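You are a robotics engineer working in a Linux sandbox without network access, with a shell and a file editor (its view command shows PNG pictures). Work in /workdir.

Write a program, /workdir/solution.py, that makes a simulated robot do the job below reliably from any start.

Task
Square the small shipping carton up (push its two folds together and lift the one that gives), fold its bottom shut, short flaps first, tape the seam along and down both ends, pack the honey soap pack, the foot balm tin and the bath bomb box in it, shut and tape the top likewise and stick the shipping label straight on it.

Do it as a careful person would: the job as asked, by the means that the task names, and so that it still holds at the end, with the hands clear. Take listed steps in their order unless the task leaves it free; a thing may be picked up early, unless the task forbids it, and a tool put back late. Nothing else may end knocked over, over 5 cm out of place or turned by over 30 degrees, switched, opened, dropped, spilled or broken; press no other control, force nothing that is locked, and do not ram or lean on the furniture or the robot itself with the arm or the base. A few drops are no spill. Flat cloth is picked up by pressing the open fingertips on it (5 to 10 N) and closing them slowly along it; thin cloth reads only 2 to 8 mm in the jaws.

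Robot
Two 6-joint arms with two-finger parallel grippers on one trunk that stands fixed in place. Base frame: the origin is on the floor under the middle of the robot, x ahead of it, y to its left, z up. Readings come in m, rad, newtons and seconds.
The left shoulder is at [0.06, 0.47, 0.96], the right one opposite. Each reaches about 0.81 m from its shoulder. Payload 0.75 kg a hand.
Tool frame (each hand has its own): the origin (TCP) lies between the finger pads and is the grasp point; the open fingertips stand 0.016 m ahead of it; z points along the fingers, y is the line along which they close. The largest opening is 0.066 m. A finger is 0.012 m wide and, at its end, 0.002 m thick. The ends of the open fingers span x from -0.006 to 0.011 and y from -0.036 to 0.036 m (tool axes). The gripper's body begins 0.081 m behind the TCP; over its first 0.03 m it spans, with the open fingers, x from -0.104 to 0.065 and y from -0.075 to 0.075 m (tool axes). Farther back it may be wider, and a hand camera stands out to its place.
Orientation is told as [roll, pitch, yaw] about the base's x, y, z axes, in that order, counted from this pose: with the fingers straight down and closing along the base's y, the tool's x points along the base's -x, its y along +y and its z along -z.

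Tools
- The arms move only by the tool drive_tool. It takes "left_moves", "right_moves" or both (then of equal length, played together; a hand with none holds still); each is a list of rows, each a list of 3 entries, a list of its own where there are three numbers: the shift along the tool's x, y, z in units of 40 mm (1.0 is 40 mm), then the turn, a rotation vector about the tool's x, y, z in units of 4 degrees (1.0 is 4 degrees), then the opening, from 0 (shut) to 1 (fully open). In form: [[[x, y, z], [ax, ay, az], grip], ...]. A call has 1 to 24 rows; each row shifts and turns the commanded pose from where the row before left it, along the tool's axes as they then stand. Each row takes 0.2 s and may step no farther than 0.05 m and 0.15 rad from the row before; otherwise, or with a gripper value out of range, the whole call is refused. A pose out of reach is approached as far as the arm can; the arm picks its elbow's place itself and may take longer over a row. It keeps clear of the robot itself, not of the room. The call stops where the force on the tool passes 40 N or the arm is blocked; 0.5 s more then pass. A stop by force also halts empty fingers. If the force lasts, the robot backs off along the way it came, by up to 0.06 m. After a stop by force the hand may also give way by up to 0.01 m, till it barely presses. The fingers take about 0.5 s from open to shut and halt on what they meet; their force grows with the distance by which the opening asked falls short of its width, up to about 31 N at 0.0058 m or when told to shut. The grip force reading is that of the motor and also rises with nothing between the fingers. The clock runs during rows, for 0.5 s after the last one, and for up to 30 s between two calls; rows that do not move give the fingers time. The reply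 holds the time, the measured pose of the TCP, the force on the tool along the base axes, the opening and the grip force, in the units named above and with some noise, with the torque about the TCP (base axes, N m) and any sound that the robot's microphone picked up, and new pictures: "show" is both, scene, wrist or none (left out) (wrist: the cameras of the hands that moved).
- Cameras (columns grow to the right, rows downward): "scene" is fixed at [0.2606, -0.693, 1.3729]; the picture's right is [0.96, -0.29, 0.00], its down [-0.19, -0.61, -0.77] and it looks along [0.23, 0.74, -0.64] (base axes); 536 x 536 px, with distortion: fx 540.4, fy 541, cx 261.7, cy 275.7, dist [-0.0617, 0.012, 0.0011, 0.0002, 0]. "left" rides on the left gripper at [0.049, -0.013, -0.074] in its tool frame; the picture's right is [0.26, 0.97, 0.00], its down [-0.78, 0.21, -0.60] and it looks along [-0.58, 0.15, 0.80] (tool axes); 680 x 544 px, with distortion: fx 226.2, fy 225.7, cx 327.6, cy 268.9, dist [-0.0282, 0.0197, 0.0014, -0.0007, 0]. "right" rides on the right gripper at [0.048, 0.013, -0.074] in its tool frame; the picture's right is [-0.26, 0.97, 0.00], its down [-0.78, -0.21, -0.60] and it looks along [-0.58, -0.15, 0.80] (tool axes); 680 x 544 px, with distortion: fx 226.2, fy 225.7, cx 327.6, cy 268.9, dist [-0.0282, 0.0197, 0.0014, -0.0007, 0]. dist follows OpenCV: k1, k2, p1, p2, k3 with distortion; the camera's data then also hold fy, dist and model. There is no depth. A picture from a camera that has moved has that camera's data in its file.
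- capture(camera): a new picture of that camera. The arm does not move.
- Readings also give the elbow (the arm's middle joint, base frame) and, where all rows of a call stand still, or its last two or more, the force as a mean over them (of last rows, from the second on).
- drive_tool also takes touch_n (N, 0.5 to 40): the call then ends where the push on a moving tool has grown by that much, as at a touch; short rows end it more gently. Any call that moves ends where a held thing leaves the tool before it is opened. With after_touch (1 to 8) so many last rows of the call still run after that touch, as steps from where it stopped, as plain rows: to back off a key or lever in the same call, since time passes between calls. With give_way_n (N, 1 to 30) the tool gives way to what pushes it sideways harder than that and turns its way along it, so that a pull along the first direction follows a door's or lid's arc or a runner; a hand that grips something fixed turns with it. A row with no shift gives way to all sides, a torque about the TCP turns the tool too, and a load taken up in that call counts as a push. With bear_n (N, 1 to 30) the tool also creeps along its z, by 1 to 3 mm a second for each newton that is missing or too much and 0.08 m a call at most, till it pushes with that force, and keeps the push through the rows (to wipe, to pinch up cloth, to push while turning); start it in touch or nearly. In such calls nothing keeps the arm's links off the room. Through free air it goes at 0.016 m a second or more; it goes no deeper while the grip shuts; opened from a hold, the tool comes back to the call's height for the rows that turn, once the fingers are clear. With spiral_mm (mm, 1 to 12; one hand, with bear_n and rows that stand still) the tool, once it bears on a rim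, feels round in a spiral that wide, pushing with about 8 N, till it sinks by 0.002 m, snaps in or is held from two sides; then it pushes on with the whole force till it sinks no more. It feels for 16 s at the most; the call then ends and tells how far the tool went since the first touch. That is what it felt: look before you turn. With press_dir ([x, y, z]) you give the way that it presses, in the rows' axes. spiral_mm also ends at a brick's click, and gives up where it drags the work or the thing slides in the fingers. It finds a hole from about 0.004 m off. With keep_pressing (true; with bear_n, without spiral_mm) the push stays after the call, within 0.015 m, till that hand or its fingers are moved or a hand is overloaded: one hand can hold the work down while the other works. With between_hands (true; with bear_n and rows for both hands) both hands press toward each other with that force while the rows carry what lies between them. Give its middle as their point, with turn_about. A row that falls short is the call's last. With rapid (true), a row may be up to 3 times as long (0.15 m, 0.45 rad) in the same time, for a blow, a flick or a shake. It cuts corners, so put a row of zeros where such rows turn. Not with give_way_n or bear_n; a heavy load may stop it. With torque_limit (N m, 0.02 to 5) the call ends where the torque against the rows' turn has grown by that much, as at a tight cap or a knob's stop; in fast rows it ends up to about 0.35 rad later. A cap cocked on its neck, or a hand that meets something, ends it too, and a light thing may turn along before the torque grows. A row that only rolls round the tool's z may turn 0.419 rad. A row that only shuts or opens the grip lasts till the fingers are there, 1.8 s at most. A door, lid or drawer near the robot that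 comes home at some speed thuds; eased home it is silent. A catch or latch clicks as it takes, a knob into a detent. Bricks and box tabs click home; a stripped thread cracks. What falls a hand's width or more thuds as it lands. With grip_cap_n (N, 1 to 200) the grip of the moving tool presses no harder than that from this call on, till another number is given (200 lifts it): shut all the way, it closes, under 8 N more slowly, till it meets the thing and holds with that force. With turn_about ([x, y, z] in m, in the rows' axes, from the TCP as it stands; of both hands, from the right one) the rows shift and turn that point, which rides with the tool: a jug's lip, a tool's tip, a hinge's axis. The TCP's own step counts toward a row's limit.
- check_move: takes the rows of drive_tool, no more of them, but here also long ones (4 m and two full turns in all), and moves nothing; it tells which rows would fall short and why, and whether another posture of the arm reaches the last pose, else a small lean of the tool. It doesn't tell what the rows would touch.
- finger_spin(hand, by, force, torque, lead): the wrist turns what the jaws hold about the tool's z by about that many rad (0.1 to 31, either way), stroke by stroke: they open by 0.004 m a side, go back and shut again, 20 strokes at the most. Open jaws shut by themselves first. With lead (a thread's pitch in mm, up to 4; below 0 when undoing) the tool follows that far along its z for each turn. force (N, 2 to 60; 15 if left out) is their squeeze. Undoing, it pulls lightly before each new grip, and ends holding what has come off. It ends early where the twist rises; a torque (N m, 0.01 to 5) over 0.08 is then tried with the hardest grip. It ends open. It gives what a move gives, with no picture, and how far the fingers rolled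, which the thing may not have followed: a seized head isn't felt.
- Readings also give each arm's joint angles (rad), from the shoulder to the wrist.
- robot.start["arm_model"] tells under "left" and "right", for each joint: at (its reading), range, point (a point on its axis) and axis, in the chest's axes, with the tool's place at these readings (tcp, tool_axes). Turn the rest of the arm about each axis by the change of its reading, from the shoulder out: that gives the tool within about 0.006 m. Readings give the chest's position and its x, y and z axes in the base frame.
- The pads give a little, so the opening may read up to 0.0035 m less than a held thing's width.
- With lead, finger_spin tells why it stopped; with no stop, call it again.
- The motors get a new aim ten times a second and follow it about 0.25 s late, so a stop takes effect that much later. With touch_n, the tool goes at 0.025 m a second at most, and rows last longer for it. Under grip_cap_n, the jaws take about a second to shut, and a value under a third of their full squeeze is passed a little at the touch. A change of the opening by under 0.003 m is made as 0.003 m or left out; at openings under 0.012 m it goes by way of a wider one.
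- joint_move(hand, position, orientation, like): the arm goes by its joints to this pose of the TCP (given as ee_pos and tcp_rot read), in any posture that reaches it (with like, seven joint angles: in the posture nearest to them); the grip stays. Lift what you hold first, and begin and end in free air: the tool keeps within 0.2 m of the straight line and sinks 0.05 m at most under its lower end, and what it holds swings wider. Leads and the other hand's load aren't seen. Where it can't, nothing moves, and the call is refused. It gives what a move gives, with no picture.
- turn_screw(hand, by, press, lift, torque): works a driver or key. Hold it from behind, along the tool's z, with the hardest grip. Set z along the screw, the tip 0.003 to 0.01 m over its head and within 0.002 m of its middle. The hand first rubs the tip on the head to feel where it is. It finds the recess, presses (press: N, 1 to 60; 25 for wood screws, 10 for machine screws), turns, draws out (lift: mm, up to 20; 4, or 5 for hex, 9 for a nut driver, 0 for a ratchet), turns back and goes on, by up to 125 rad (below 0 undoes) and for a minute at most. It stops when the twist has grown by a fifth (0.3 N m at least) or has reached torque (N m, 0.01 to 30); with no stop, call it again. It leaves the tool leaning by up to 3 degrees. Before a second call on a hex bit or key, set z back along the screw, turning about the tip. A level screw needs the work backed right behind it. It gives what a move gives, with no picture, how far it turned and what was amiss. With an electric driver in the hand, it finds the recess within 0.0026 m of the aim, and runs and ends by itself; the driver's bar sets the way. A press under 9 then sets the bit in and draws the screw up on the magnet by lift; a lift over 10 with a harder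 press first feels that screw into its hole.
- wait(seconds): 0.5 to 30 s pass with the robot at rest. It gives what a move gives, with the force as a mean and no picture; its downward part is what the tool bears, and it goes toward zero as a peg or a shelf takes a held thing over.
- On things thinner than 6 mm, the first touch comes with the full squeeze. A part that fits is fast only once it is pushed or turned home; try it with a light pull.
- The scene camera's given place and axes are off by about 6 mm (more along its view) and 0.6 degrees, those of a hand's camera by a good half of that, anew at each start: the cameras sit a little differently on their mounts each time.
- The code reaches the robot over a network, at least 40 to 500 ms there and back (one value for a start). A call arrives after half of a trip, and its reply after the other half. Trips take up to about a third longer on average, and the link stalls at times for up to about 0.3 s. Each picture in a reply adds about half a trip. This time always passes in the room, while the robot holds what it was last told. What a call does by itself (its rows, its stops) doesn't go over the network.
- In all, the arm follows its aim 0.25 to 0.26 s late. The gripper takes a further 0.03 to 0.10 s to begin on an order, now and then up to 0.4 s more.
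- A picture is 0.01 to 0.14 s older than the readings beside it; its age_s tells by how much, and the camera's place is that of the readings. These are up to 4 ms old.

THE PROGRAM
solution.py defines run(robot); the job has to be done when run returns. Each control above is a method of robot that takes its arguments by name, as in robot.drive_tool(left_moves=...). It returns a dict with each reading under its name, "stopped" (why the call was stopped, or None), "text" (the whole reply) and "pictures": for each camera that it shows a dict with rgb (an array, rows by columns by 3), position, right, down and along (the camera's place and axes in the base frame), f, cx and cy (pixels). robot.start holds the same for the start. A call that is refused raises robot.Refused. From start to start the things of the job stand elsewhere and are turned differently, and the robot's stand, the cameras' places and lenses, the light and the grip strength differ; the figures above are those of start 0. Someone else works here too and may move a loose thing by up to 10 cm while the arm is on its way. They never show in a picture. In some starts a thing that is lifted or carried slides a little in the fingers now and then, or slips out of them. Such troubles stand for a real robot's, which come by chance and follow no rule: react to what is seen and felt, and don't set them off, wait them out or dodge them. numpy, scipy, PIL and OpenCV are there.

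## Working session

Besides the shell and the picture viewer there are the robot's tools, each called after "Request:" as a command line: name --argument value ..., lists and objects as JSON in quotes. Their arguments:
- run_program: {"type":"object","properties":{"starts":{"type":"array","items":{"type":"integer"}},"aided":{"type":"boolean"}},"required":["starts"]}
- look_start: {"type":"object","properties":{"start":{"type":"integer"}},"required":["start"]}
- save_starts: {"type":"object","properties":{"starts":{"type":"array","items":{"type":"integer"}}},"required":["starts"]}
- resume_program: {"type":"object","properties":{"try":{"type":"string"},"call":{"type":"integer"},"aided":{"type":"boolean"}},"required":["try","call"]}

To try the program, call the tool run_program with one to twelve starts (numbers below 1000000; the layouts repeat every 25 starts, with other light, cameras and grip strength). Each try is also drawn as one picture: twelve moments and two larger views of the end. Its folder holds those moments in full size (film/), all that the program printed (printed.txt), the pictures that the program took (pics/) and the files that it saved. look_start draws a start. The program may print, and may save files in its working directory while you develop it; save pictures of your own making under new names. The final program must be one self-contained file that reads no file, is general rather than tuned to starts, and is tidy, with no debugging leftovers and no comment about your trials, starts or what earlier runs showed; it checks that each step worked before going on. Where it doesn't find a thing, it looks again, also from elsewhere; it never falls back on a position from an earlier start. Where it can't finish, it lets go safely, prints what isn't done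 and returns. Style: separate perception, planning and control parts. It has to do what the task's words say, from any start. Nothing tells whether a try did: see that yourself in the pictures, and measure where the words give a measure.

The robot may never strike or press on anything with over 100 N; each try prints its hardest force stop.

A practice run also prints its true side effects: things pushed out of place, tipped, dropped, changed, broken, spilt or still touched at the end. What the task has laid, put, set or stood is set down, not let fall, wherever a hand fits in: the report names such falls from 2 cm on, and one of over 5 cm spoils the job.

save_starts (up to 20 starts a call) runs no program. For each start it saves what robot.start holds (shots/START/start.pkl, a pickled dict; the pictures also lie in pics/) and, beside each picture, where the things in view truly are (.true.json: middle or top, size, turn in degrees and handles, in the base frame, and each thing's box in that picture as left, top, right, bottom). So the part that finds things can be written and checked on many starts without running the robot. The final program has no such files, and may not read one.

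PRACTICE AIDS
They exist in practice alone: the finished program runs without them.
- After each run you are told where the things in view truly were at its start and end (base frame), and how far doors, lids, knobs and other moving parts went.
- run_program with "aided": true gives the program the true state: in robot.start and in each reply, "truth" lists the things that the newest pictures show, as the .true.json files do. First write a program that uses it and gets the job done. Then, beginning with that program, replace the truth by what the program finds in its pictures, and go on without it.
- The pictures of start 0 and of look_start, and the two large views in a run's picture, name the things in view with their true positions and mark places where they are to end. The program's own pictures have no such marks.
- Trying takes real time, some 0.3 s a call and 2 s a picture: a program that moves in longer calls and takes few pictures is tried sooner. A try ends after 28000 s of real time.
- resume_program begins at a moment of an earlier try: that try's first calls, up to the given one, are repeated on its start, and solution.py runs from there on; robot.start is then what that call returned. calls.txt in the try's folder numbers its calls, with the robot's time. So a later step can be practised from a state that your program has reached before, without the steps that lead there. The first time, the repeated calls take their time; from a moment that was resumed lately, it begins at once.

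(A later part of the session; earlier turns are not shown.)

```bash
cd /workdir; cat > dev/lg.sh <<'EOF'
#!/bin/sh
# lg.sh run [from] : log with the peek lines joined and shortened
sed -n "/${2:-restored\\|== 0}/,\$p" /workdir/runs/$1*/log.txt | sed -e ':a;N;$!ba;s/\n         */ | /g' | sed -e 's/true fold//; s/ tilt 90//; s/fold_long_flaps/long/; s/fold_short_flaps/short/; s/^  *//; s/-0\b/0/g' | cut -c1-${3:-220}
EOF
chmod +x dev/lg.sh; dev/lg.sh 065
```

```text
restored /workdir/runs/064_start2/state.pkl 304 4
== 4 fold the short flaps of the bottom #304 t440 cpu1
confirm #316 t475 carton [393 -79 865] az-84.3 [91 0 1 6 0] err[0 -2 -1]~1  90.4 [1 0 2 0] [? 0 0 0] yaw -84.0 agree 0.71 0s
ready for hook #324 left room 3 
hook:89 #325 R[401 -184 972] lag[2 1 0] a0.2 w35.8 F[-1 0 1]
hook:89 #326 R[402 -186 971] lag[1 2 2] a0.4 w2.6 F[0 0 1]
hook.0 #327 L[392 40 992] lag[0 0 0] a0.6 w30.1 F[-2 1 0] R[402 -186 971] lag[1 2 2] a0.4 w2.6 F[0 0 2] | [1 -1 -1]~1  89.9 [1 0 5 0] [1 ? 0 0] yaw -84.0
hook.1 #329 L[394 25 993] lag[0 -1 1] a0.1 w30.1 F[-2 4 -1] R[402 -186 970] lag[1 2 2] a0.6 w2.6 F[0 -2 1] | [0 0 -1]~1  90.0 [1 0 6 3] [1 ? 0 0] yaw -84.0
hook.2 #331 L[396 4 992] lag[6 4 -1] a0.8 w30.7 F[-2 8 -1] R[401 -185 970] lag[2 1 2] a0.4 w2.6 F[1 -4 0] | [0 -2 -2]~2  90.2 [1 0 7 22] [1 ? 0 0] yaw -84.0
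hook.3 #333 L[407 -11 986] lag[8 5 -1] a1.1 w30.4 F[-4 7 0] R[400 -182 970] lag[3 -2 2] a0.3 w2.6 F[1 -4 3] | [-3 -3 -1]~4  92.6 [1 0 6 38] [? 0 0 0] yaw -87.0
hook.4 #335 L[422 -19 981] lag[5 4 -8] a1.2 w30.4 F[-3 6 3] R[401 -183 970] lag[2 -1 2] a0.2 w2.6 F[-1 -1 2] | [-10 -3 -1]~11  96.0 [1 -3 6 46] [? 1 0 0] yaw -90.0
hook.5 #337 L[425 -27 971] lag[3 4 -12] a1.3 w30.1 F[-3 5 6] R[401 -184 970] lag[2 0 2] a0.4 w2.6 F[0 -1 -1] | [-12 -3 -1]~12  96.3 [1 -6 6 56] [? 1 0 0] yaw -90.0
hook.6 #339 L[424 -34 964] lag[4 6 -19] a2.1 w29.8 F[-4 4 8] R[402 -185 971] lag[1 1 2] a0.4 w2.6 F[1 0 0] | [-12 -2 -1]~12  95.9 [1 -8 5 64] [? 1 0 0] yaw -90.0
hook.7 #341 L[428 -35 958] lag[0 7 -28] a3.0 w29.4 F[-3 5 13] R[405 -187 970] lag[-2 3 2] a0.7 w2.6 F[2 0 3] | [-15 -2 -1]~12  95.4 [1 -8 4 67] [? 3 0 0] yaw -90.0
hook.8 #343 L[427 -36 957] lag[1 9 -40] a4.5 w29.8 F[-3 0 25] R[405 -187 969] lag[-2 3 3] a0.9 w2.6 F[3 1 0] | [-15 -1 -1]~12  95.2 [1 -8 4 68] [? 3 0 0] yaw -90.0
hook.9 #345 L[427 -36 956] lag[1 13 -51] a6.0 w29.8 F[-4 -1 28] R[405 -187 969] lag[-2 3 3] a0.9 w2.6 F[1 1 0] | [-15 -1 -1]~12  95.1 [1 -8 4 69] [? 3 0 0] yaw -90.0
hook.10 #347 L[425 -34 956] lag[2 18 -62] a7.9 w29.8 F[2 -12 26] R[405 -186 970] lag[-2 2 2] a0.9 w2.6 F[0 3 3] | [-14 -2 -1]~11  94.1 [0 -5 4 69] [? 2 0 0] yaw -90.0
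hook.11 #349 L[425 -9 891] lag[1 2 -6] a0.5 w29.8 F[-2 2 1] R[404 -186 970] lag[-1 3 2] a1.0 w2.6 F[0 3 0] | [-12 -2 -1]~9  93.8 [-1 -1 4 145] [0 1 ? 0] yaw -89.0
hook.12 #351 L[426 -3 891] lag[-1 5 -13] a2.2 w29.4 F[-2 0 1] R[404 -186 970] lag[-1 2 2] a0.8 w2.6 F[0 6 0] | [-12 -3 -1]~9  94.1 [-1 -1 3 152] [0 1 ? 0] yaw -89.0
hook.0 #354 L[424 -10 890] lag[2 3 -6] a0.6 w29.8 F[3 -5 2] R[404 -186 971] lag[-1 2 2] a0.8 w2.6 F[0 0 2] | [-11 -2 -1]~8  94.1 [-1 -1 4 144] [0 0 ? 0] yaw -89.0
hook.1 #356 L[425 -18 896] lag[2 2 -2] a0.2 w29.8 F[3 -5 1] R[404 -186 970] lag[-1 2 2] a0.7 w2.6 F[1 1 1] | [-9 -2 -1]~7  93.3 [-1 -1 5 133] [0 0 ? 0] yaw -88.0
hook.2 #358 L[426 -23 905] lag[2 0 0] a0.3 w29.8 F[-2 4 0] R[404 -186 970] lag[-1 2 3] a0.8 w2.6 F[-1 0 2] | [-8 -2 -1]~6  92.8 [-1 -1 5 122] [0 0 ? 0] yaw -87.0
hook.3 #360 L[427 -27 915] lag[1 0 2] a0.5 w30.1 F[-2 4 -1] R[404 -186 970] lag[-1 2 3] a0.8 w2.6 F[-1 0 0] | [-8 -2 -1]~6  92.6 [-1 -1 5 110] [0 0 ? 0] yaw -87.0
hook.4 #362 L[426 -29 930] lag[2 0 1] a0.3 w30.1 F[0 1 -1] R[404 -186 970] lag[-1 2 3] a0.8 w2.6 F[-1 0 1] | [-8 -1 -1]~5  92.4 [-1 -1 5 94] [? 0 0 0] yaw -87.0
hook.5 #364 L[429 -28 946] lag[0 1 -1] a0.2 w30.1 F[3 -6 0] R[404 -186 970] lag[-1 2 2] a0.7 w2.6 F[-1 0 2] | [-8 -1 -1]~5  92.4 [-1 -1 5 91] [? 0 0 0] yaw -87.0
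hook.6 #366 L[428 -24 960] lag[0 0 -1] a0.1 w30.1 F[2 -4 0] R[404 -186 970] lag[-1 2 2] a0.7 w2.6 F[0 0 2] | [-8 -1 -1]~5  92.4 [-1 -1 5 91] [? 0 0 0] yaw -87.0
hook.7 #368 L[426 -15 974] lag[1 0 -1] a0.4 w30.1 F[2 -5 0] R[404 -186 970] lag[-1 2 2] a0.7 w2.6 F[0 0 1] | [-7 -1 -1]~5  92.4 [-1 -1 5 91] [? 0 0 0] yaw -87.0
hook.8 #370 L[416 -6 987] lag[0 1 -1] a0.3 w30.1 F[2 -4 0] R[404 -186 970] lag[-1 2 2] a0.8 w2.6 F[0 0 1] | [-7 -1 -1]~5  92.4 [-1 -1 5 91] [? 0 0 0] yaw -87.0
hook.9 #372 L[403 8 992] lag[-1 0 0] a0.3 w30.1 F[2 -3 0] R[404 -186 970] lag[-1 2 2] a0.8 w2.6 F[-1 0 1] | [-7 -1 -1]~5  92.4 [-1 -1 5 91] [0 ? 0 0] yaw -87.0
hook.10 #374 L[394 23 994] lag[0 2 0] a0.2 w30.1 F[2 -2 0] R[404 -186 970] lag[-1 2 2] a0.8 w2.6 F[-1 -1 2] | [-7 -1 -1]~5  92.4 [-1 -1 5 91] [0 ? 0 0] yaw -87.0
hook.11 #376 L[393 40 993] lag[0 0 -1] a0.2 w30.1 F[1 -3 0] R[404 -186 970] lag[-1 2 2] a0.8 w2.6 F[0 0 2] | [-7 -1 -1]~5  92.4 [-1 -1 5 91] [0 ? 0 0] yaw -87.0
hook.12 #378 L[375 47 1016] lag[1 0 0] a0.6 w30.1 F[2 -2 0] R[404 -186 970] lag[-1 2 2] a0.8 w2.6 F[0 -1 2] | [-7 -1 -1]~5  92.4 [-1 -1 5 91] [0 0 0 ?] yaw -87.0
hook:95 #380 R[404 -187 969] lag[-1 3 3] a0.8 w36.5 F[0 1 0]
hook:96 #381 R[402 -181 1013] lag[1 1 -1] a0.3 w36.5 F[0 0 -1]
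locate #391 t552 carton [400 -78 865] az-87.3 [93 -2 0 1 90] err[0 -1 -1]~1  92.4 [-1 -1 1 91] [0 0 0 0] yaw -87.0 agree 0.79 0s
flap seen at 88.0
confirm #405 t567 carton [400 -78 865] az-87.3 [93 -2 0 1 88] err[1 0 -1]~1  92.4 [-1 -1 1 91] [? 0 0 0] yaw -87.0 agree 0.77 0s
ready for hook #408 right room 12 
hook:89 #409 L[473 -12 978] lag[1 1 -3] a0.6 w35.8 F[4 -3 0]
hook:89 #410 L[473 -12 978] lag[0 1 -3] a0.8 w2.6 F[4 -2 1]
hook.0 #411 R[418 -193 993] lag[0 -1 0] a0.3 w30.1 F[-2 -1 -1] L[473 -12 978] lag[0 1 -3] a0.8 w2.6 F[3 -3 0] | [0 -1 -2]~1  92.1 [-1 1 1 91] [0 0 0 0] yaw -87.0
hook.1 #413 R[415 -175 994] lag[1 -3 0] a0.4 w30.1 F[-2 -2 0] L[472 -12 978] lag[2 1 -2] a0.5 w2.6 F[4 -2 1] | [2 -8 -2]~7  87.4 [-1 1 3 91] [0 0 0 0] yaw -88.0
hook.2 #415 R[415 -153 991] lag[6 -8 1] a1.0 w30.7 F[-2 -7 -1] L[472 -12 979] lag[1 1 -4] a0.8 w2.6 F[3 2 0] | [1 -8 -2]~8  87.4 [-1 1 23 91] [0 0 0 0] yaw -88.0
hook.3 #417 R[423 -136 985] lag[8 -9 -1] a1.5 w30.7 F[-4 -7 1] L[472 -12 978] lag[1 1 -3] a0.7 w2.6 F[4 4 -2] | [0 -7 -2]~7  87.4 [-1 1 39 91] [0 0 0 0] yaw -87.0
hook.4 #419 R[436 -125 978] lag[4 -7 -5] a1.1 w30.1 F[-5 -5 5] L[477 -7 978] lag[-4 -4 -3] a0.8 w2.6 F[2 0 -2] | [-5 -10 -2]~6  87.4 [-1 1 47 91] [? 1 0 0] yaw -86.0
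hook.5 #421 R[437 -118 968] lag[2 -7 -9] a1.4 w30.1 F[-4 -3 7] L[478 -7 979] lag[-4 -4 -3] a0.8 w2.6 F[5 0 1] | [-6 -11 -2]~5  87.6 [-1 1 58 91] [? 1 0 0] yaw -86.0
hook.6 #423 R[437 -112 953] lag[2 -8 -9] a1.5 w30.1 F[-3 -2 6] L[477 -8 978] lag[-3 -2 -3] a0.8 w2.6 F[6 -1 0] | [-5 -10 -2]~5  87.6 [-1 1 72 91] [0 1 0 ?] yaw -86.0
hook.7 #425 R[437 -111 938] lag[2 -9 -9] a1.6 w29.8 F[-3 0 4] L[476 -9 978] lag[-3 -2 -3] a0.8 w2.6 F[4 -4 0] | [-4 -9 -2]~5  87.5 [-1 1 86 91] [1 1 0 ?] yaw -86.0
hook.8 #427 R[436 -114 921] lag[3 -8 -4] a1.3 w29.4 F[0 2 4] L[475 -10 979] lag[-2 -1 -4] a0.9 w2.6 F[3 -2 1] | [-3 -8 -2]~5  87.4 [-1 2 103 91] [1 1 0 ?] yaw -86.0
hook.9 #429 R[435 -119 909] lag[5 -7 -4] a1.4 w29.4 F[0 3 2] L[473 -11 979] lag[0 0 -3] a0.6 w2.6 F[-1 -1 0] | [-2 -7 -2]~5  87.5 [-1 1 116 91] [1 1 0 0] yaw -86.0
hook.10 #431 R[440 -131 897] lag[0 -2 -3] a0.5 w29.8 F[-1 2 4] L[473 -11 979] lag[1 0 -4] a0.6 w2.6 F[0 -1 1] | [-2 -7 -2]~5  87.6 [-1 1 136 91] [1 1 0 0] yaw -86.0
hook.11 #433 R[442 -140 887] lag[-1 -1 -2] a0.6 w29.4 F[-3 2 3] L[474 -10 979] lag[0 -1 -4] a0.7 w2.6 F[2 -3 1] | [-4 -6 -2]~4  88.0 [-1 1 151 91] [0 1 0 ?] yaw -86.0
hook.12 #435 R[444 -147 883] lag[-2 -4 -5] a1.2 w29.1 F[-2 5 5] L[475 -9 979] lag[-1 -1 -4] a0.7 w2.6 F[1 -5 -1] | [-5 -1 -2]~3  92.4 [-1 1 159 91] [0 1 0 ?] yaw -86.0
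hook.0 #438 R[441 -139 888] lag[0 -3 -3] a0.4 w29.8 F[1 2 0] L[475 -10 980] lag[-2 -1 -5] a0.9 w2.6 F[3 -4 0] | [-4 -1 -2]~3  92.3 [-1 1 146 91] [0 1 0 ?] yaw -86.0 tilt 89
hook.1 #440 R[439 -131 896] lag[1 -2 -2] a0.5 w29.8 F[1 2 1] L[474 -10 979] lag[-1 0 -4] a0.8 w2.6 F[4 -3 0] | [-4 -1 -2]~2  92.3 [-1 1 134 91] [0 1 0 ?] yaw -86.0
hook.2 #442 R[440 -124 907] lag[0 -1 -3] a0.1 w30.1 F[0 2 -1] L[473 -11 979] lag[0 1 -4] a0.8 w2.6 F[2 -2 0] | [-3 -1 -2]~2  92.3 [-1 1 120 91] [0 1 0 0] yaw -86.0
hook.3 #444 R[439 -121 918] lag[1 0 -2] a0.4 w29.8 F[0 1 -1] L[473 -11 980] lag[0 1 -5] a0.8 w2.6 F[2 -3 0] | [-3 -1 -2]~2  92.2 [-1 1 107 91] [0 1 0 0] yaw -86.0 tilt 89
hook.4 #446 R[438 -119 932] lag[1 -1 -2] a0.3 w30.1 F[1 0 0] L[473 -11 980] lag[0 1 -5] a0.8 w2.6 F[2 -2 -1] | [-2 -1 -2]~2  92.2 [-1 1 95 91] [0 1 0 0] yaw -87.0 tilt 89
hook.5 #448 R[440 -121 945] lag[-1 0 -1] a0.1 w30.1 F[0 3 0] L[473 -11 980] lag[0 1 -5] a0.8 w2.6 F[2 -2 0] | [-2 -1 -2]~1  92.2 [-1 1 95 91] [0 1 0 0] yaw -87.0 tilt 89
hook.6 #450 R[440 -126 959] lag[-1 1 0] a0.2 w30.1 F[3 2 -1] L[473 -11 980] lag[0 1 -5] a0.9 w2.6 F[2 -3 0] | [-2 -1 -2]~1  92.2 [-1 1 95 91] [0 1 0 0] yaw -87.0 tilt 89
hook.7 #452 R[441 -133 973] lag[-1 1 -1] a0.3 w30.1 F[2 3 1] L[473 -11 979] lag[1 0 -4] a0.7 w2.6 F[2 -1 0] | [-2 -1 -2]~1  92.2 [-1 1 95 91] [0 1 0 0] yaw -87.0 tilt 89
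hook.8 #454 R[431 -144 985] lag[0 -1 0] a0.2 w30.1 F[2 3 -2] L[473 -11 979] lag[1 0 -4] a0.7 w2.6 F[2 -2 0] | [-1 -1 -2]~1  92.2 [-1 1 95 91] [0 1 0 0] yaw -87.0 tilt 89
hook.9 #456 R[421 -160 992] lag[0 -1 0] a0.1 w30.1 F[1 2 1] L[473 -11 980] lag[1 0 -5] a0.8 w2.6 F[2 -1 0] | [-1 -1 -2]~1  92.2 [-1 1 95 91] [0 1 0 0] yaw -87.0 tilt 89
hook.10 #458 R[417 -178 995] lag[0 0 -1] a0.2 w30.1 F[1 2 1] L[473 -11 980] lag[1 0 -5] a0.8 w2.6 F[2 -1 1] | [-1 -1 -2]~1  92.1 [-1 1 95 91] [0 1 0 0] yaw -87.0 tilt 89
hook.11 #460 R[419 -195 993] lag[-1 1 0] a0.4 w30.1 F[2 2 0] L[473 -11 980] lag[1 0 -5] a0.8 w2.6 F[2 -1 0] | [-1 -1 -2]~1  92.1 [-1 1 95 91] [0 1 0 0] yaw -87.0 tilt 89
hook.12 #462 R[404 -203 1017] lag[-1 -1 0] a0.2 w30.1 F[2 2 0] L[472 -11 979] lag[1 0 -4] a0.7 w2.6 F[1 0 -1] | [-1 -1 -2]~1  92.1 [-1 1 95 91] [0 1 0 0] yaw -87.0 tilt 89
hook:95 #464 L[472 -12 979] lag[1 1 -4] a0.9 w36.5 F[2 -3 0]
hook:96 #465 L[472 -12 1013] lag[1 1 2] a0.3 w36.5 F[-4 4 -1]
locate #474 t630 carton [403 -77 865] az-86.9 [91 -2 2 90 88] err[0 0 -1]~1  91.2 [-1 1 95 91] [0 1 0 0] yaw -86.0 agree 0.87 0s
flap seen at 92.0
== 5 fold the long flaps of the bottom #474 t630 cpu26
confirm #483 t641 carton [403 -77 865] az-86.7 [91 -2 2 92 88] err[0 0 -1]~1  91.2 [-1 1 95 91] [0 1 0 0] yaw -86.0 agree 0.87 0s
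ready for bring #485 right room 12 to [435 -90 865] -41
lug:211 #486 R[324 -81 974] lag[0 -1 1] a0.5 w35.8 F[0 0 1]
lug:211 #487 R[324 -81 974] lag[0 -1 2] a0.6 w2.6 F[0 0 3]
lug:212 #488 R[384 -149 974] lag[0 -1 1] a0.1 w2.2 F[0 2 5]
lug:214 #489 R[384 -149 973] lag[0 -1 2] a0.2 w36.2 F[0 0 0]
lug:215 #490 R[384 -150 1015] lag[-1 0 0] a0.2 w36.2 F[-1 0 0]
locate #499 t664 carton [441 -92 864] az-41.7 [88 -2 1 92 88] err[-1 -1 -2]~1  87.4 [-1 1 95 91] [0 1 ? 0] yaw -41.0 agree 0.91 0s
confirm #512 t680 carton [441 -91 864] az-41.3 [88 -2 1 92 88] err[-1 0 -2]~1  87.4 [-1 1 95 91] [0 1 0 0] yaw -41.0 agree 0.93 0s
ready for long #517 left room 12 
long:107 #518 L[470 -17 973] lag[1 1 1] a0.1 w35.8 F[1 1 0]
long:107 #519 L[469 -17 970] lag[1 1 4] a0.2 w2.6 F[-1 0 2]
long.0 #520 R[341 -163 968] lag[0 -1 -1] a0.3 w38.1 F[-1 -1 1] L[469 -17 970] lag[2 2 4] a0.1 w2.6 F[0 0 1] | [0 1 -2]~1  87.4 [-1 1 95 91] [0 1 0 ?] yaw -41.0
long.1 #522 R[349 -155 969] lag[0 0 1] a0.1 w45.4 F[-2 -2 0] L[469 -18 970] lag[2 2 4] a0.2 w2.6 F[0 1 1] | [0 1 -2]~1  87.4 [2 1 95 91] [0 1 0 ?] yaw -41.0
long.2 #524 R[357 -147 971] lag[-1 1 -2] a0.4 w53.1 F[-5 -5 1] L[470 -16 970] lag[1 0 4] a0.4 w2.6 F[4 5 2] | [-1 0 -3]~1  87.4 [13 3 95 91] [0 1 0 ?] yaw -41.0 tilt 91
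long.3 #526 R[364 -138 968] lag[-1 -1 -2] a0.5 w61.1 F[-5 -5 1] L[469 -17 970] lag[2 1 4] a0.4 w2.6 F[5 3 2] | [0 1 -3]~1  87.4 [28 3 95 91] [0 0 0 ?] yaw -41.0
long.4 #528 R[371 -131 963] lag[-1 -1 -4] a0.8 w63.7 F[-5 -5 2] L[468 -18 970] lag[3 2 4] a0.7 w2.6 F[3 4 0] | [1 2 -3]~1  87.4 [41 3 95 91] [0 0 0 ?] yaw -41.0
long.5 #530 R[376 -124 955] lag[-2 -2 -6] a1.1 w64.0 F[-4 -4 4] L[468 -19 971] lag[3 3 4] a0.7 w2.6 F[3 2 3] | [1 2 -2]~1  87.4 [53 3 95 91] [0 0 0 ?] yaw -42.0
long.6 #532 R[379 -120 949] lag[-3 -4 -12] a1.7 w64.3 F[-3 -4 9] L[468 -18 970] lag[3 3 4] a0.6 w2.6 F[0 3 3] | [1 1 -2]~1  87.4 [60 2 95 91] [0 0 0 ?] yaw -42.0
long.7 #534 R[383 -118 948] lag[-6 -5 -23] a3.3 w63.7 F[-2 -4 20] L[473 -14 970] lag[-2 -1 4] a0.4 w2.6 F[-1 3 4] | [-3 -2 -2]~1  87.4 [58 2 95 91] [-4 4 0 ?] yaw -42.0
long.8 #536 R[385 -115 948] lag[-9 -8 -34] a4.8 w63.7 F[-1 -4 29] L[475 -12 970] lag[-5 -4 4] a0.6 w2.6 F[-2 4 5] | [-5 -5 -2]~2  87.4 [57 2 95 91] [-7 7 0 ?] yaw -42.0
long.9 #538 R[389 -111 948] lag[-7 -6 -34] a4.6 w64.0 F[-6 -7 24] L[480 -8 969] lag[-9 -8 5] a1.0 w2.6 F[0 5 0] | [-10 -10 -1]~2  87.4 [57 2 95 91] [-12 9 0 ?] yaw -42.0
press [0 0 23] #544 R[381 -118 932] lag[1 1 6] a0.7 w65.9 F[2 0 7]
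long:110 #545 L[472 -17 970] lag[-1 1 4] a0.4 w36.5 F[1 -1 0]
long:111 #546 L[470 -14 1012] lag[1 -2 2] a0.2 w36.5 F[0 0 -1]
long.0 #553 L[492 21 968] lag[3 0 0] a0.4 w39.4 F[5 -3 0] R[381 -120 930] lag[1 3 7] a0.8 w65.9 F[-1 -1 6] | [0 1 -2]~2  87.4 [78 1 95 91] [0 -1 0 ?] yaw -42.0
long.1 #555 L[485 13 966] lag[2 -2 2] a0.9 w48.3 F[3 -1 -1] R[381 -120 929] lag[1 3 8] a1.0 w65.9 F[0 -1 6] | [0 1 -2]~2  87.4 [78 2 95 91] [0 -1 0 ?] yaw -42.0
long.2 #557 L[473 -3 972] lag[5 4 -5] a0.7 w57.3 F[4 4 -1] R[380 -120 927] lag[2 3 10] a1.5 w65.9 F[-4 -5 5] | [1 2 -3]~2  87.4 [81 20 95 91] [1 -1 0 ?] yaw -42.0
long.3 #559 L[460 -15 971] lag[12 8 -8] a1.4 w65.6 F[4 4 1] R[380 -120 927] lag[2 3 10] a1.4 w65.9 F[-3 -4 5] | [1 1 -2]~1  88.3 [81 36 95 91] [1 -1 0 ?] yaw -42.0
long.4 #561 L[450 -25 962] lag[15 11 -11] a1.8 w65.9 F[4 -2 2] R[380 -120 927] lag[2 3 10] a1.3 w65.9 F[-1 -2 6] | [1 1 -2]~2  88.4 [80 16 95 91] [0 0 0 ?] yaw -42.0
long.5 #563 L[452 -25 950] lag[11 8 -11] a1.6 w65.9 F[1 0 2] R[380 -120 927] lag[2 3 10] a1.3 w65.9 F[0 -1 4] | [1 1 -2]~1  88.3 [80 15 95 91] [0 0 0 ?] yaw -42.0
long.6 #565 L[454 -23 926] lag[7 4 0] a0.8 w65.9 F[0 0 2] R[380 -120 927] lag[2 3 11] a1.3 w65.9 F[1 0 5] | [1 2 -2]~2  87.4 [81 15 95 91] [0 0 0 ?] yaw -42.0
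long.7 #567 L[455 -23 915] lag[7 4 -1] a1.0 w65.9 F[0 0 4] R[380 -120 927] lag[2 3 11] a1.3 w65.9 F[1 -1 5] | [0 2 -2]~2  87.4 [81 12 95 91] [0 0 0 ?] yaw -42.0
long.8 #569 L[454 -26 914] lag[2 1 -1] a0.6 w65.9 F[-1 2 8] R[380 -120 927] lag[2 3 11] a1.3 w65.9 F[0 0 4] | [0 2 -2]~2  87.4 [81 16 95 91] [0 0 0 ?] yaw -42.0
press [0 0 0] #571 L[454 -25 914] lag[2 0 0] a0.5 w65.9 F[-1 0 10]
long.0 #573 R[379 -121 920] lag[-2 -3 0] a0.5 w65.9 F[2 3 4] L[459 -18 920] lag[3 0 0] a0.8 w65.9 F[-1 -1 -1] | [1 2 -2]~1  87.5 [86 10 95 90] [1 0 0 ?] yaw -42.0
long.1 #575 R[378 -122 935] lag[-1 -1 -3] a0.2 w65.9 F[0 0 0] L[461 -18 932] lag[0 -1 0] a0.6 w65.9 F[0 0 -2] | [0 1 -2]~2  87.4 [71 10 95 90] [0 1 0 ?] yaw -42.0
long.2 #577 R[377 -124 945] lag[-1 -1 -2] a0.4 w65.9 F[-1 0 0] L[462 -15 943] lag[1 -2 2] a0.5 w65.9 F[-2 0 -1] | [-3 -2 -2]~2  87.4 [59 10 95 90] [0 1 0 ?] yaw -42.0
long.3 #579 R[374 -126 954] lag[-1 -1 0] a0.5 w65.9 F[2 1 1] L[466 -11 957] lag[0 -3 0] a0.7 w65.9 F[-1 0 -1] | [-4 -3 -2]~3  87.4 [49 10 95 90] [0 1 0 ?] yaw -43.0
long.4 #581 R[371 -131 965] lag[-1 0 0] a0.5 w65.9 F[1 2 0] L[472 -4 968] lag[-1 -3 1] a0.6 w65.9 F[-2 2 -1] | [-4 -3 -2]~3  87.4 [49 10 95 90] [0 1 0 ?] yaw -43.0
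long:120 #583 R[366 -156 989] lag[-1 0 1] a0.4 w65.9 F[1 0 -1] L[477 20 994] lag[-1 -1 -1] a0.5 w65.9 F[3 -2 0]
locate #592 t766 carton [445 -88 864] az-42.7 [88 46 10 92 88] err[0 0 -2]~1  87.4 [49 10 95 90] [0 1 0 0] yaw -43.0 agree 0.92 0s
confirm #604 t780 carton [446 -87 864] az-42.7 [88 46 10 92 88] err[0 1 -2]~1  87.4 [49 10 95 90] [0 1 0 0] yaw -43.0 agree 0.91 0s
ready for long #608 left room 12 
long:107 #609 L[470 -22 979] lag[1 2 -6] a0.7 w35.8 F[2 -3 1]
long:107 #610 L[470 -22 979] lag[1 1 -6] a0.6 w2.6 F[1 -2 0]
long.0 #611 R[371 -125 968] lag[-1 -3 -5] a0.5 w65.9 F[-2 -1 0] L[447 -41 979] lag[24 20 -6] a2.9 w2.6 F[1 -2 1] | [27 19 -2]~5  87.4 [49 10 95 90] [1 -1 0 ?] yaw -45.0
long.1 #613 R[378 -119 961] lag[-2 -3 -10] a1.4 w65.6 F[-3 -4 5] L[449 -38 978] lag[22 18 -5] a2.8 w2.6 F[1 -2 0] | [24 16 -2]~5  87.4 [66 10 95 90] [-2 1 0 ?] yaw -45.0
long.2 #615 R[382 -114 954] lag[-4 -5 -15] a2.1 w65.3 F[-2 -2 9] L[450 -37 978] lag[21 16 -5] a2.5 w2.6 F[-1 -2 0] | [23 14 -2]~5  87.4 [83 10 95 90] [-4 3 0 ?] yaw -45.0
long.3 #617 R[386 -111 951] lag[-6 -6 -24] a3.4 w64.6 F[-1 -1 18] L[454 -33 977] lag[17 12 -4] a1.8 w2.6 F[-3 -1 0] | [19 10 -2]~5  87.4 [90 9 95 90] [-8 7 0 ?] yaw -45.0
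long.4 #619 R[389 -109 951] lag[-9 -9 -36] a5.1 w64.3 F[-1 -3 24] L[458 -29 977] lag[13 9 -4] a1.4 w2.6 F[-2 -1 0] | [16 7 -1]~5  87.4 [90 9 95 90] [-11 10 0 ?] yaw -45.0
long.5 #621 R[394 -104 949] lag[-8 -7 -35] a4.4 w64.6 F[-5 -5 24] L[462 -25 976] lag[8 5 -3] a0.9 w2.6 F[-1 0 0] | [11 3 0]~5  87.4 [90 9 95 90] [-16 15 0 ?] yaw -45.0
press [0 0 36] #625 R[386 -110 950] lag[-1 -1 0] a0.5 w64.6 F[2 2 8]
long:110 #626 L[467 -22 979] lag[4 2 -6] a0.9 w35.8 F[0 -1 0]
long:111 #627 L[463 -26 1012] lag[3 1 1] a0.5 w35.5 F[-3 4 -1]
long.0 #634 L[496 17 970] lag[1 -1 -2] a0.3 w45.4 F[5 -2 0] R[385 -111 951] lag[0 0 -1] a0.6 w65.3 F[1 -1 8] | [21 12 -2]~5  87.6 [90 10 95 90] [-6 3 0 ?] yaw -45.0
long.1 #636 L[472 -7 971] lag[17 15 -3] a2.0 w53.8 F[2 -2 -2] R[386 -111 951] lag[0 -1 -1] a0.4 w65.6 F[-1 -1 8] | [20 12 -2]~6  87.6 [89 11 95 90] [-6 4 0 ?] yaw -45.0
long.2 #638 L[463 -15 970] lag[19 15 -4] a2.2 w61.4 F[4 -1 2] R[386 -111 950] lag[-1 -1 0] a0.4 w65.6 F[-2 -3 6] | [21 12 -2]~5  87.6 [89 24 95 90] [-6 3 0 ?] yaw -45.0
long.3 #640 L[459 -20 969] lag[16 13 -10] a1.9 w65.9 F[3 2 3] R[386 -110 950] lag[0 -1 0] a0.5 w65.9 F[-2 -3 7] | [20 12 -2]~5  87.4 [89 32 95 90] [-6 3 0 ?] yaw -45.0
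long.4 #642 L[463 -20 966] lag[8 8 -18] a2.0 w65.9 F[4 0 6] R[386 -110 950] lag[0 -1 0] a0.5 w65.9 F[-1 -2 8] | [20 12 -2]~5  87.4 [89 33 95 90] [-6 3 0 ?] yaw -45.0
long.5 #644 L[470 -16 959] lag[-1 1 -23] a2.1 w65.9 F[2 2 5] R[386 -111 950] lag[0 0 0] a0.4 w65.6 F[-1 -2 9] | [21 12 -2]~5  87.4 [90 30 95 90] [-6 3 0 ?] yaw -45.0
long.6 #646 L[477 -13 943] lag[-10 -3 -19] a2.4 w65.9 F[2 3 9] R[386 -112 950] lag[0 0 0] a0.5 w65.6 F[0 -1 11] | [21 13 -2]~6  87.4 [90 33 95 90] [-6 3 0 ?] yaw -45.0
long.7 #648 L[485 -6 931] lag[-17 -10 -17] a2.7 w65.9 F[3 -1 7] R[385 -112 950] lag[0 0 0] a0.4 w65.6 F[0 -1 11] | [21 13 -2]~5  87.4 [90 23 95 90] [-5 2 0 ?] yaw -45.0
long.8 #650 L[488 -1 919] lag[-26 -21 -5] a2.9 w65.6 F[4 3 6] R[385 -112 950] lag[0 0 0] a0.4 w65.6 F[-2 -3 11] | [21 13 -2]~5  87.4 [90 17 95 90] [-5 2 0 ?] yaw -45.0
press [0 0 0] #652 L[488 0 913] lag[-26 -22 1] a3.2 w65.9 F[3 5 10]
long.0 #654 R[388 -110 950] lag[-8 -8 -30] a3.9 w64.6 F[-2 -4 27] L[491 5 915] lag[-23 -20 4] a2.9 w65.0 F[6 1 -3] | [18 8 -2]~5  88.0 [90 15 95 90] [-10 5 0 ?] yaw -45.0
long.1 #656 R[382 -115 952] lag[-2 -2 -20] a2.2 w65.6 F[-2 -1 8] L[482 -2 930] lag[-15 -14 1] a1.6 w65.6 F[2 1 -1] | [25 14 -2]~5  88.3 [88 15 94 90] [-2 3 0 ?] yaw -45.0
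long.2 #658 R[380 -117 955] lag[-1 -2 -10] a1.4 w65.6 F[0 1 4] L[477 -7 944] lag[-9 -8 -2] a0.9 w65.9 F[2 0 -1] | [25 16 -3]~5  87.6 [79 15 94 90] [-2 3 0 ?] yaw -45.0 tilt 89
long.3 #660 R[376 -120 962] lag[0 -2 -5] a0.6 w65.6 F[1 2 2] L[474 -10 958] lag[-3 -2 -4] a0.5 w65.9 F[-2 1 -1] | [25 16 -4]~5  87.4 [63 15 94 90] [-3 3 0 ?] yaw -45.0 tilt 89
long.4 #662 R[369 -128 968] lag[1 0 1] a0.6 w65.9 F[1 0 0] L[477 -6 963] lag[-2 -1 1] a0.5 w65.9 F[-4 3 -1] | [25 16 -2]~4  87.4 [53 15 94 90] [-3 3 0 ?] yaw -45.0
long:120 #664 R[366 -154 993] lag[-1 0 0] a0.4 w65.9 F[2 0 0] L[482 19 991] lag[-1 -1 -2] a0.3 w65.9 F[5 -3 1]
locate #672 t855 carton [420 -105 864] az-44.9 [88 51 14 92 88] err[-1 -1 -2]~1  87.4 [53 15 94 90] [-3 3 0 0] yaw -45.0 agree 0.92 0s
confirm #682 t867 carton [419 -104 864] az-45.1 [88 51 15 92 88] err[-1 0 -2]~1  87.4 [53 15 94 90] [-3 3 0 0] yaw -45.0 agree 0.82 0s
ready for long #687 left room 12 
long:107 #688 L[442 -42 973] lag[2 1 -2] a0.5 w35.8 F[2 -5 0]
long:107 #689 L[443 -41 973] lag[1 0 -1] a0.4 w2.6 F[2 -5 0]
long.0 #690 R[344 -139 959] lag[0 0 0] a0.2 w65.9 F[-2 -3 3] L[422 -54 973] lag[22 13 -1] a2.2 w2.6 F[3 1 0] | [23 12 -3]~4  87.4 [54 15 94 90] [-3 2 0 ?] yaw -47.0
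long.1 #692 R[353 -131 956] lag[-4 -3 -8] a1.3 w65.9 F[-4 -6 7] L[430 -48 973] lag[15 7 -1] a1.6 w2.6 F[1 1 0] | [16 6 -3]~5  87.4 [62 15 94 90] [-9 2 0 ?] yaw -47.0
long.2 #694 R[357 -128 953] lag[-5 -4 -16] a2.1 w65.3 F[-2 -4 13] L[432 -46 973] lag[12 5 -1] a1.4 w2.6 F[1 0 0] | [13 4 -2]~5  87.4 [74 14 94 90] [-12 2 0 ?] yaw -47.0 tilt 89
long.3 #696 R[360 -126 949] lag[-7 -5 -24] a3.5 w64.6 F[0 -3 21] L[435 -43 972] lag[9 2 -1] a1.1 w2.6 F[-2 2 0] | [10 1 -1]~5  87.4 [89 14 94 90] [-16 6 0 ?] yaw -47.0 tilt 89
long.4 #698 R[363 -123 947] lag[-11 -9 -33] a4.8 w64.0 F[0 -2 25] L[438 -41 973] lag[6 0 -1] a0.8 w2.6 F[-2 1 0] | [6 -2 0]~5  87.4 [90 13 94 90] [-21 6 0 ?] yaw -48.0 tilt 89
long.5 #700 R[366 -120 947] lag[-8 -5 -33] a4.7 w64.6 F[-7 -9 26] L[442 -38 973] lag[2 -3 -1] a0.6 w2.6 F[0 0 0] | [3 -5 0]~5  87.4 [90 14 94 90] [-21 9 0 ?] yaw -48.0 tilt 89
STOP stopped in row 1 (right hand): the force on the tool passed its limit at 40 N (the reading #703 left[444 -37 973] F[-1 3 0] right[365 -116 950] F[-3 -5 8]
!! FAILED a move was stopped: stopped in row 1 (right hand): the force on the tool passed its limit at 40 N (the readings are from after the stop); the commanded pose is now the measured one take:116 < follow:139 < follo
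== end #703 t890 cpu34
```

```bash
cd /workdir && ls && wc -l src/*.py
```

```text
dev
old
pics
runs
shots
solution.py
src
start0
   169 src/a_geo.py
   239 src/b_things.py
   407 src/c_see.py
   420 src/d_plan.py
   328 src/d_ways.py
   187 src/e_ctl.py
   246 src/f_work.py
   278 src/g_job.py
  2274 total
```

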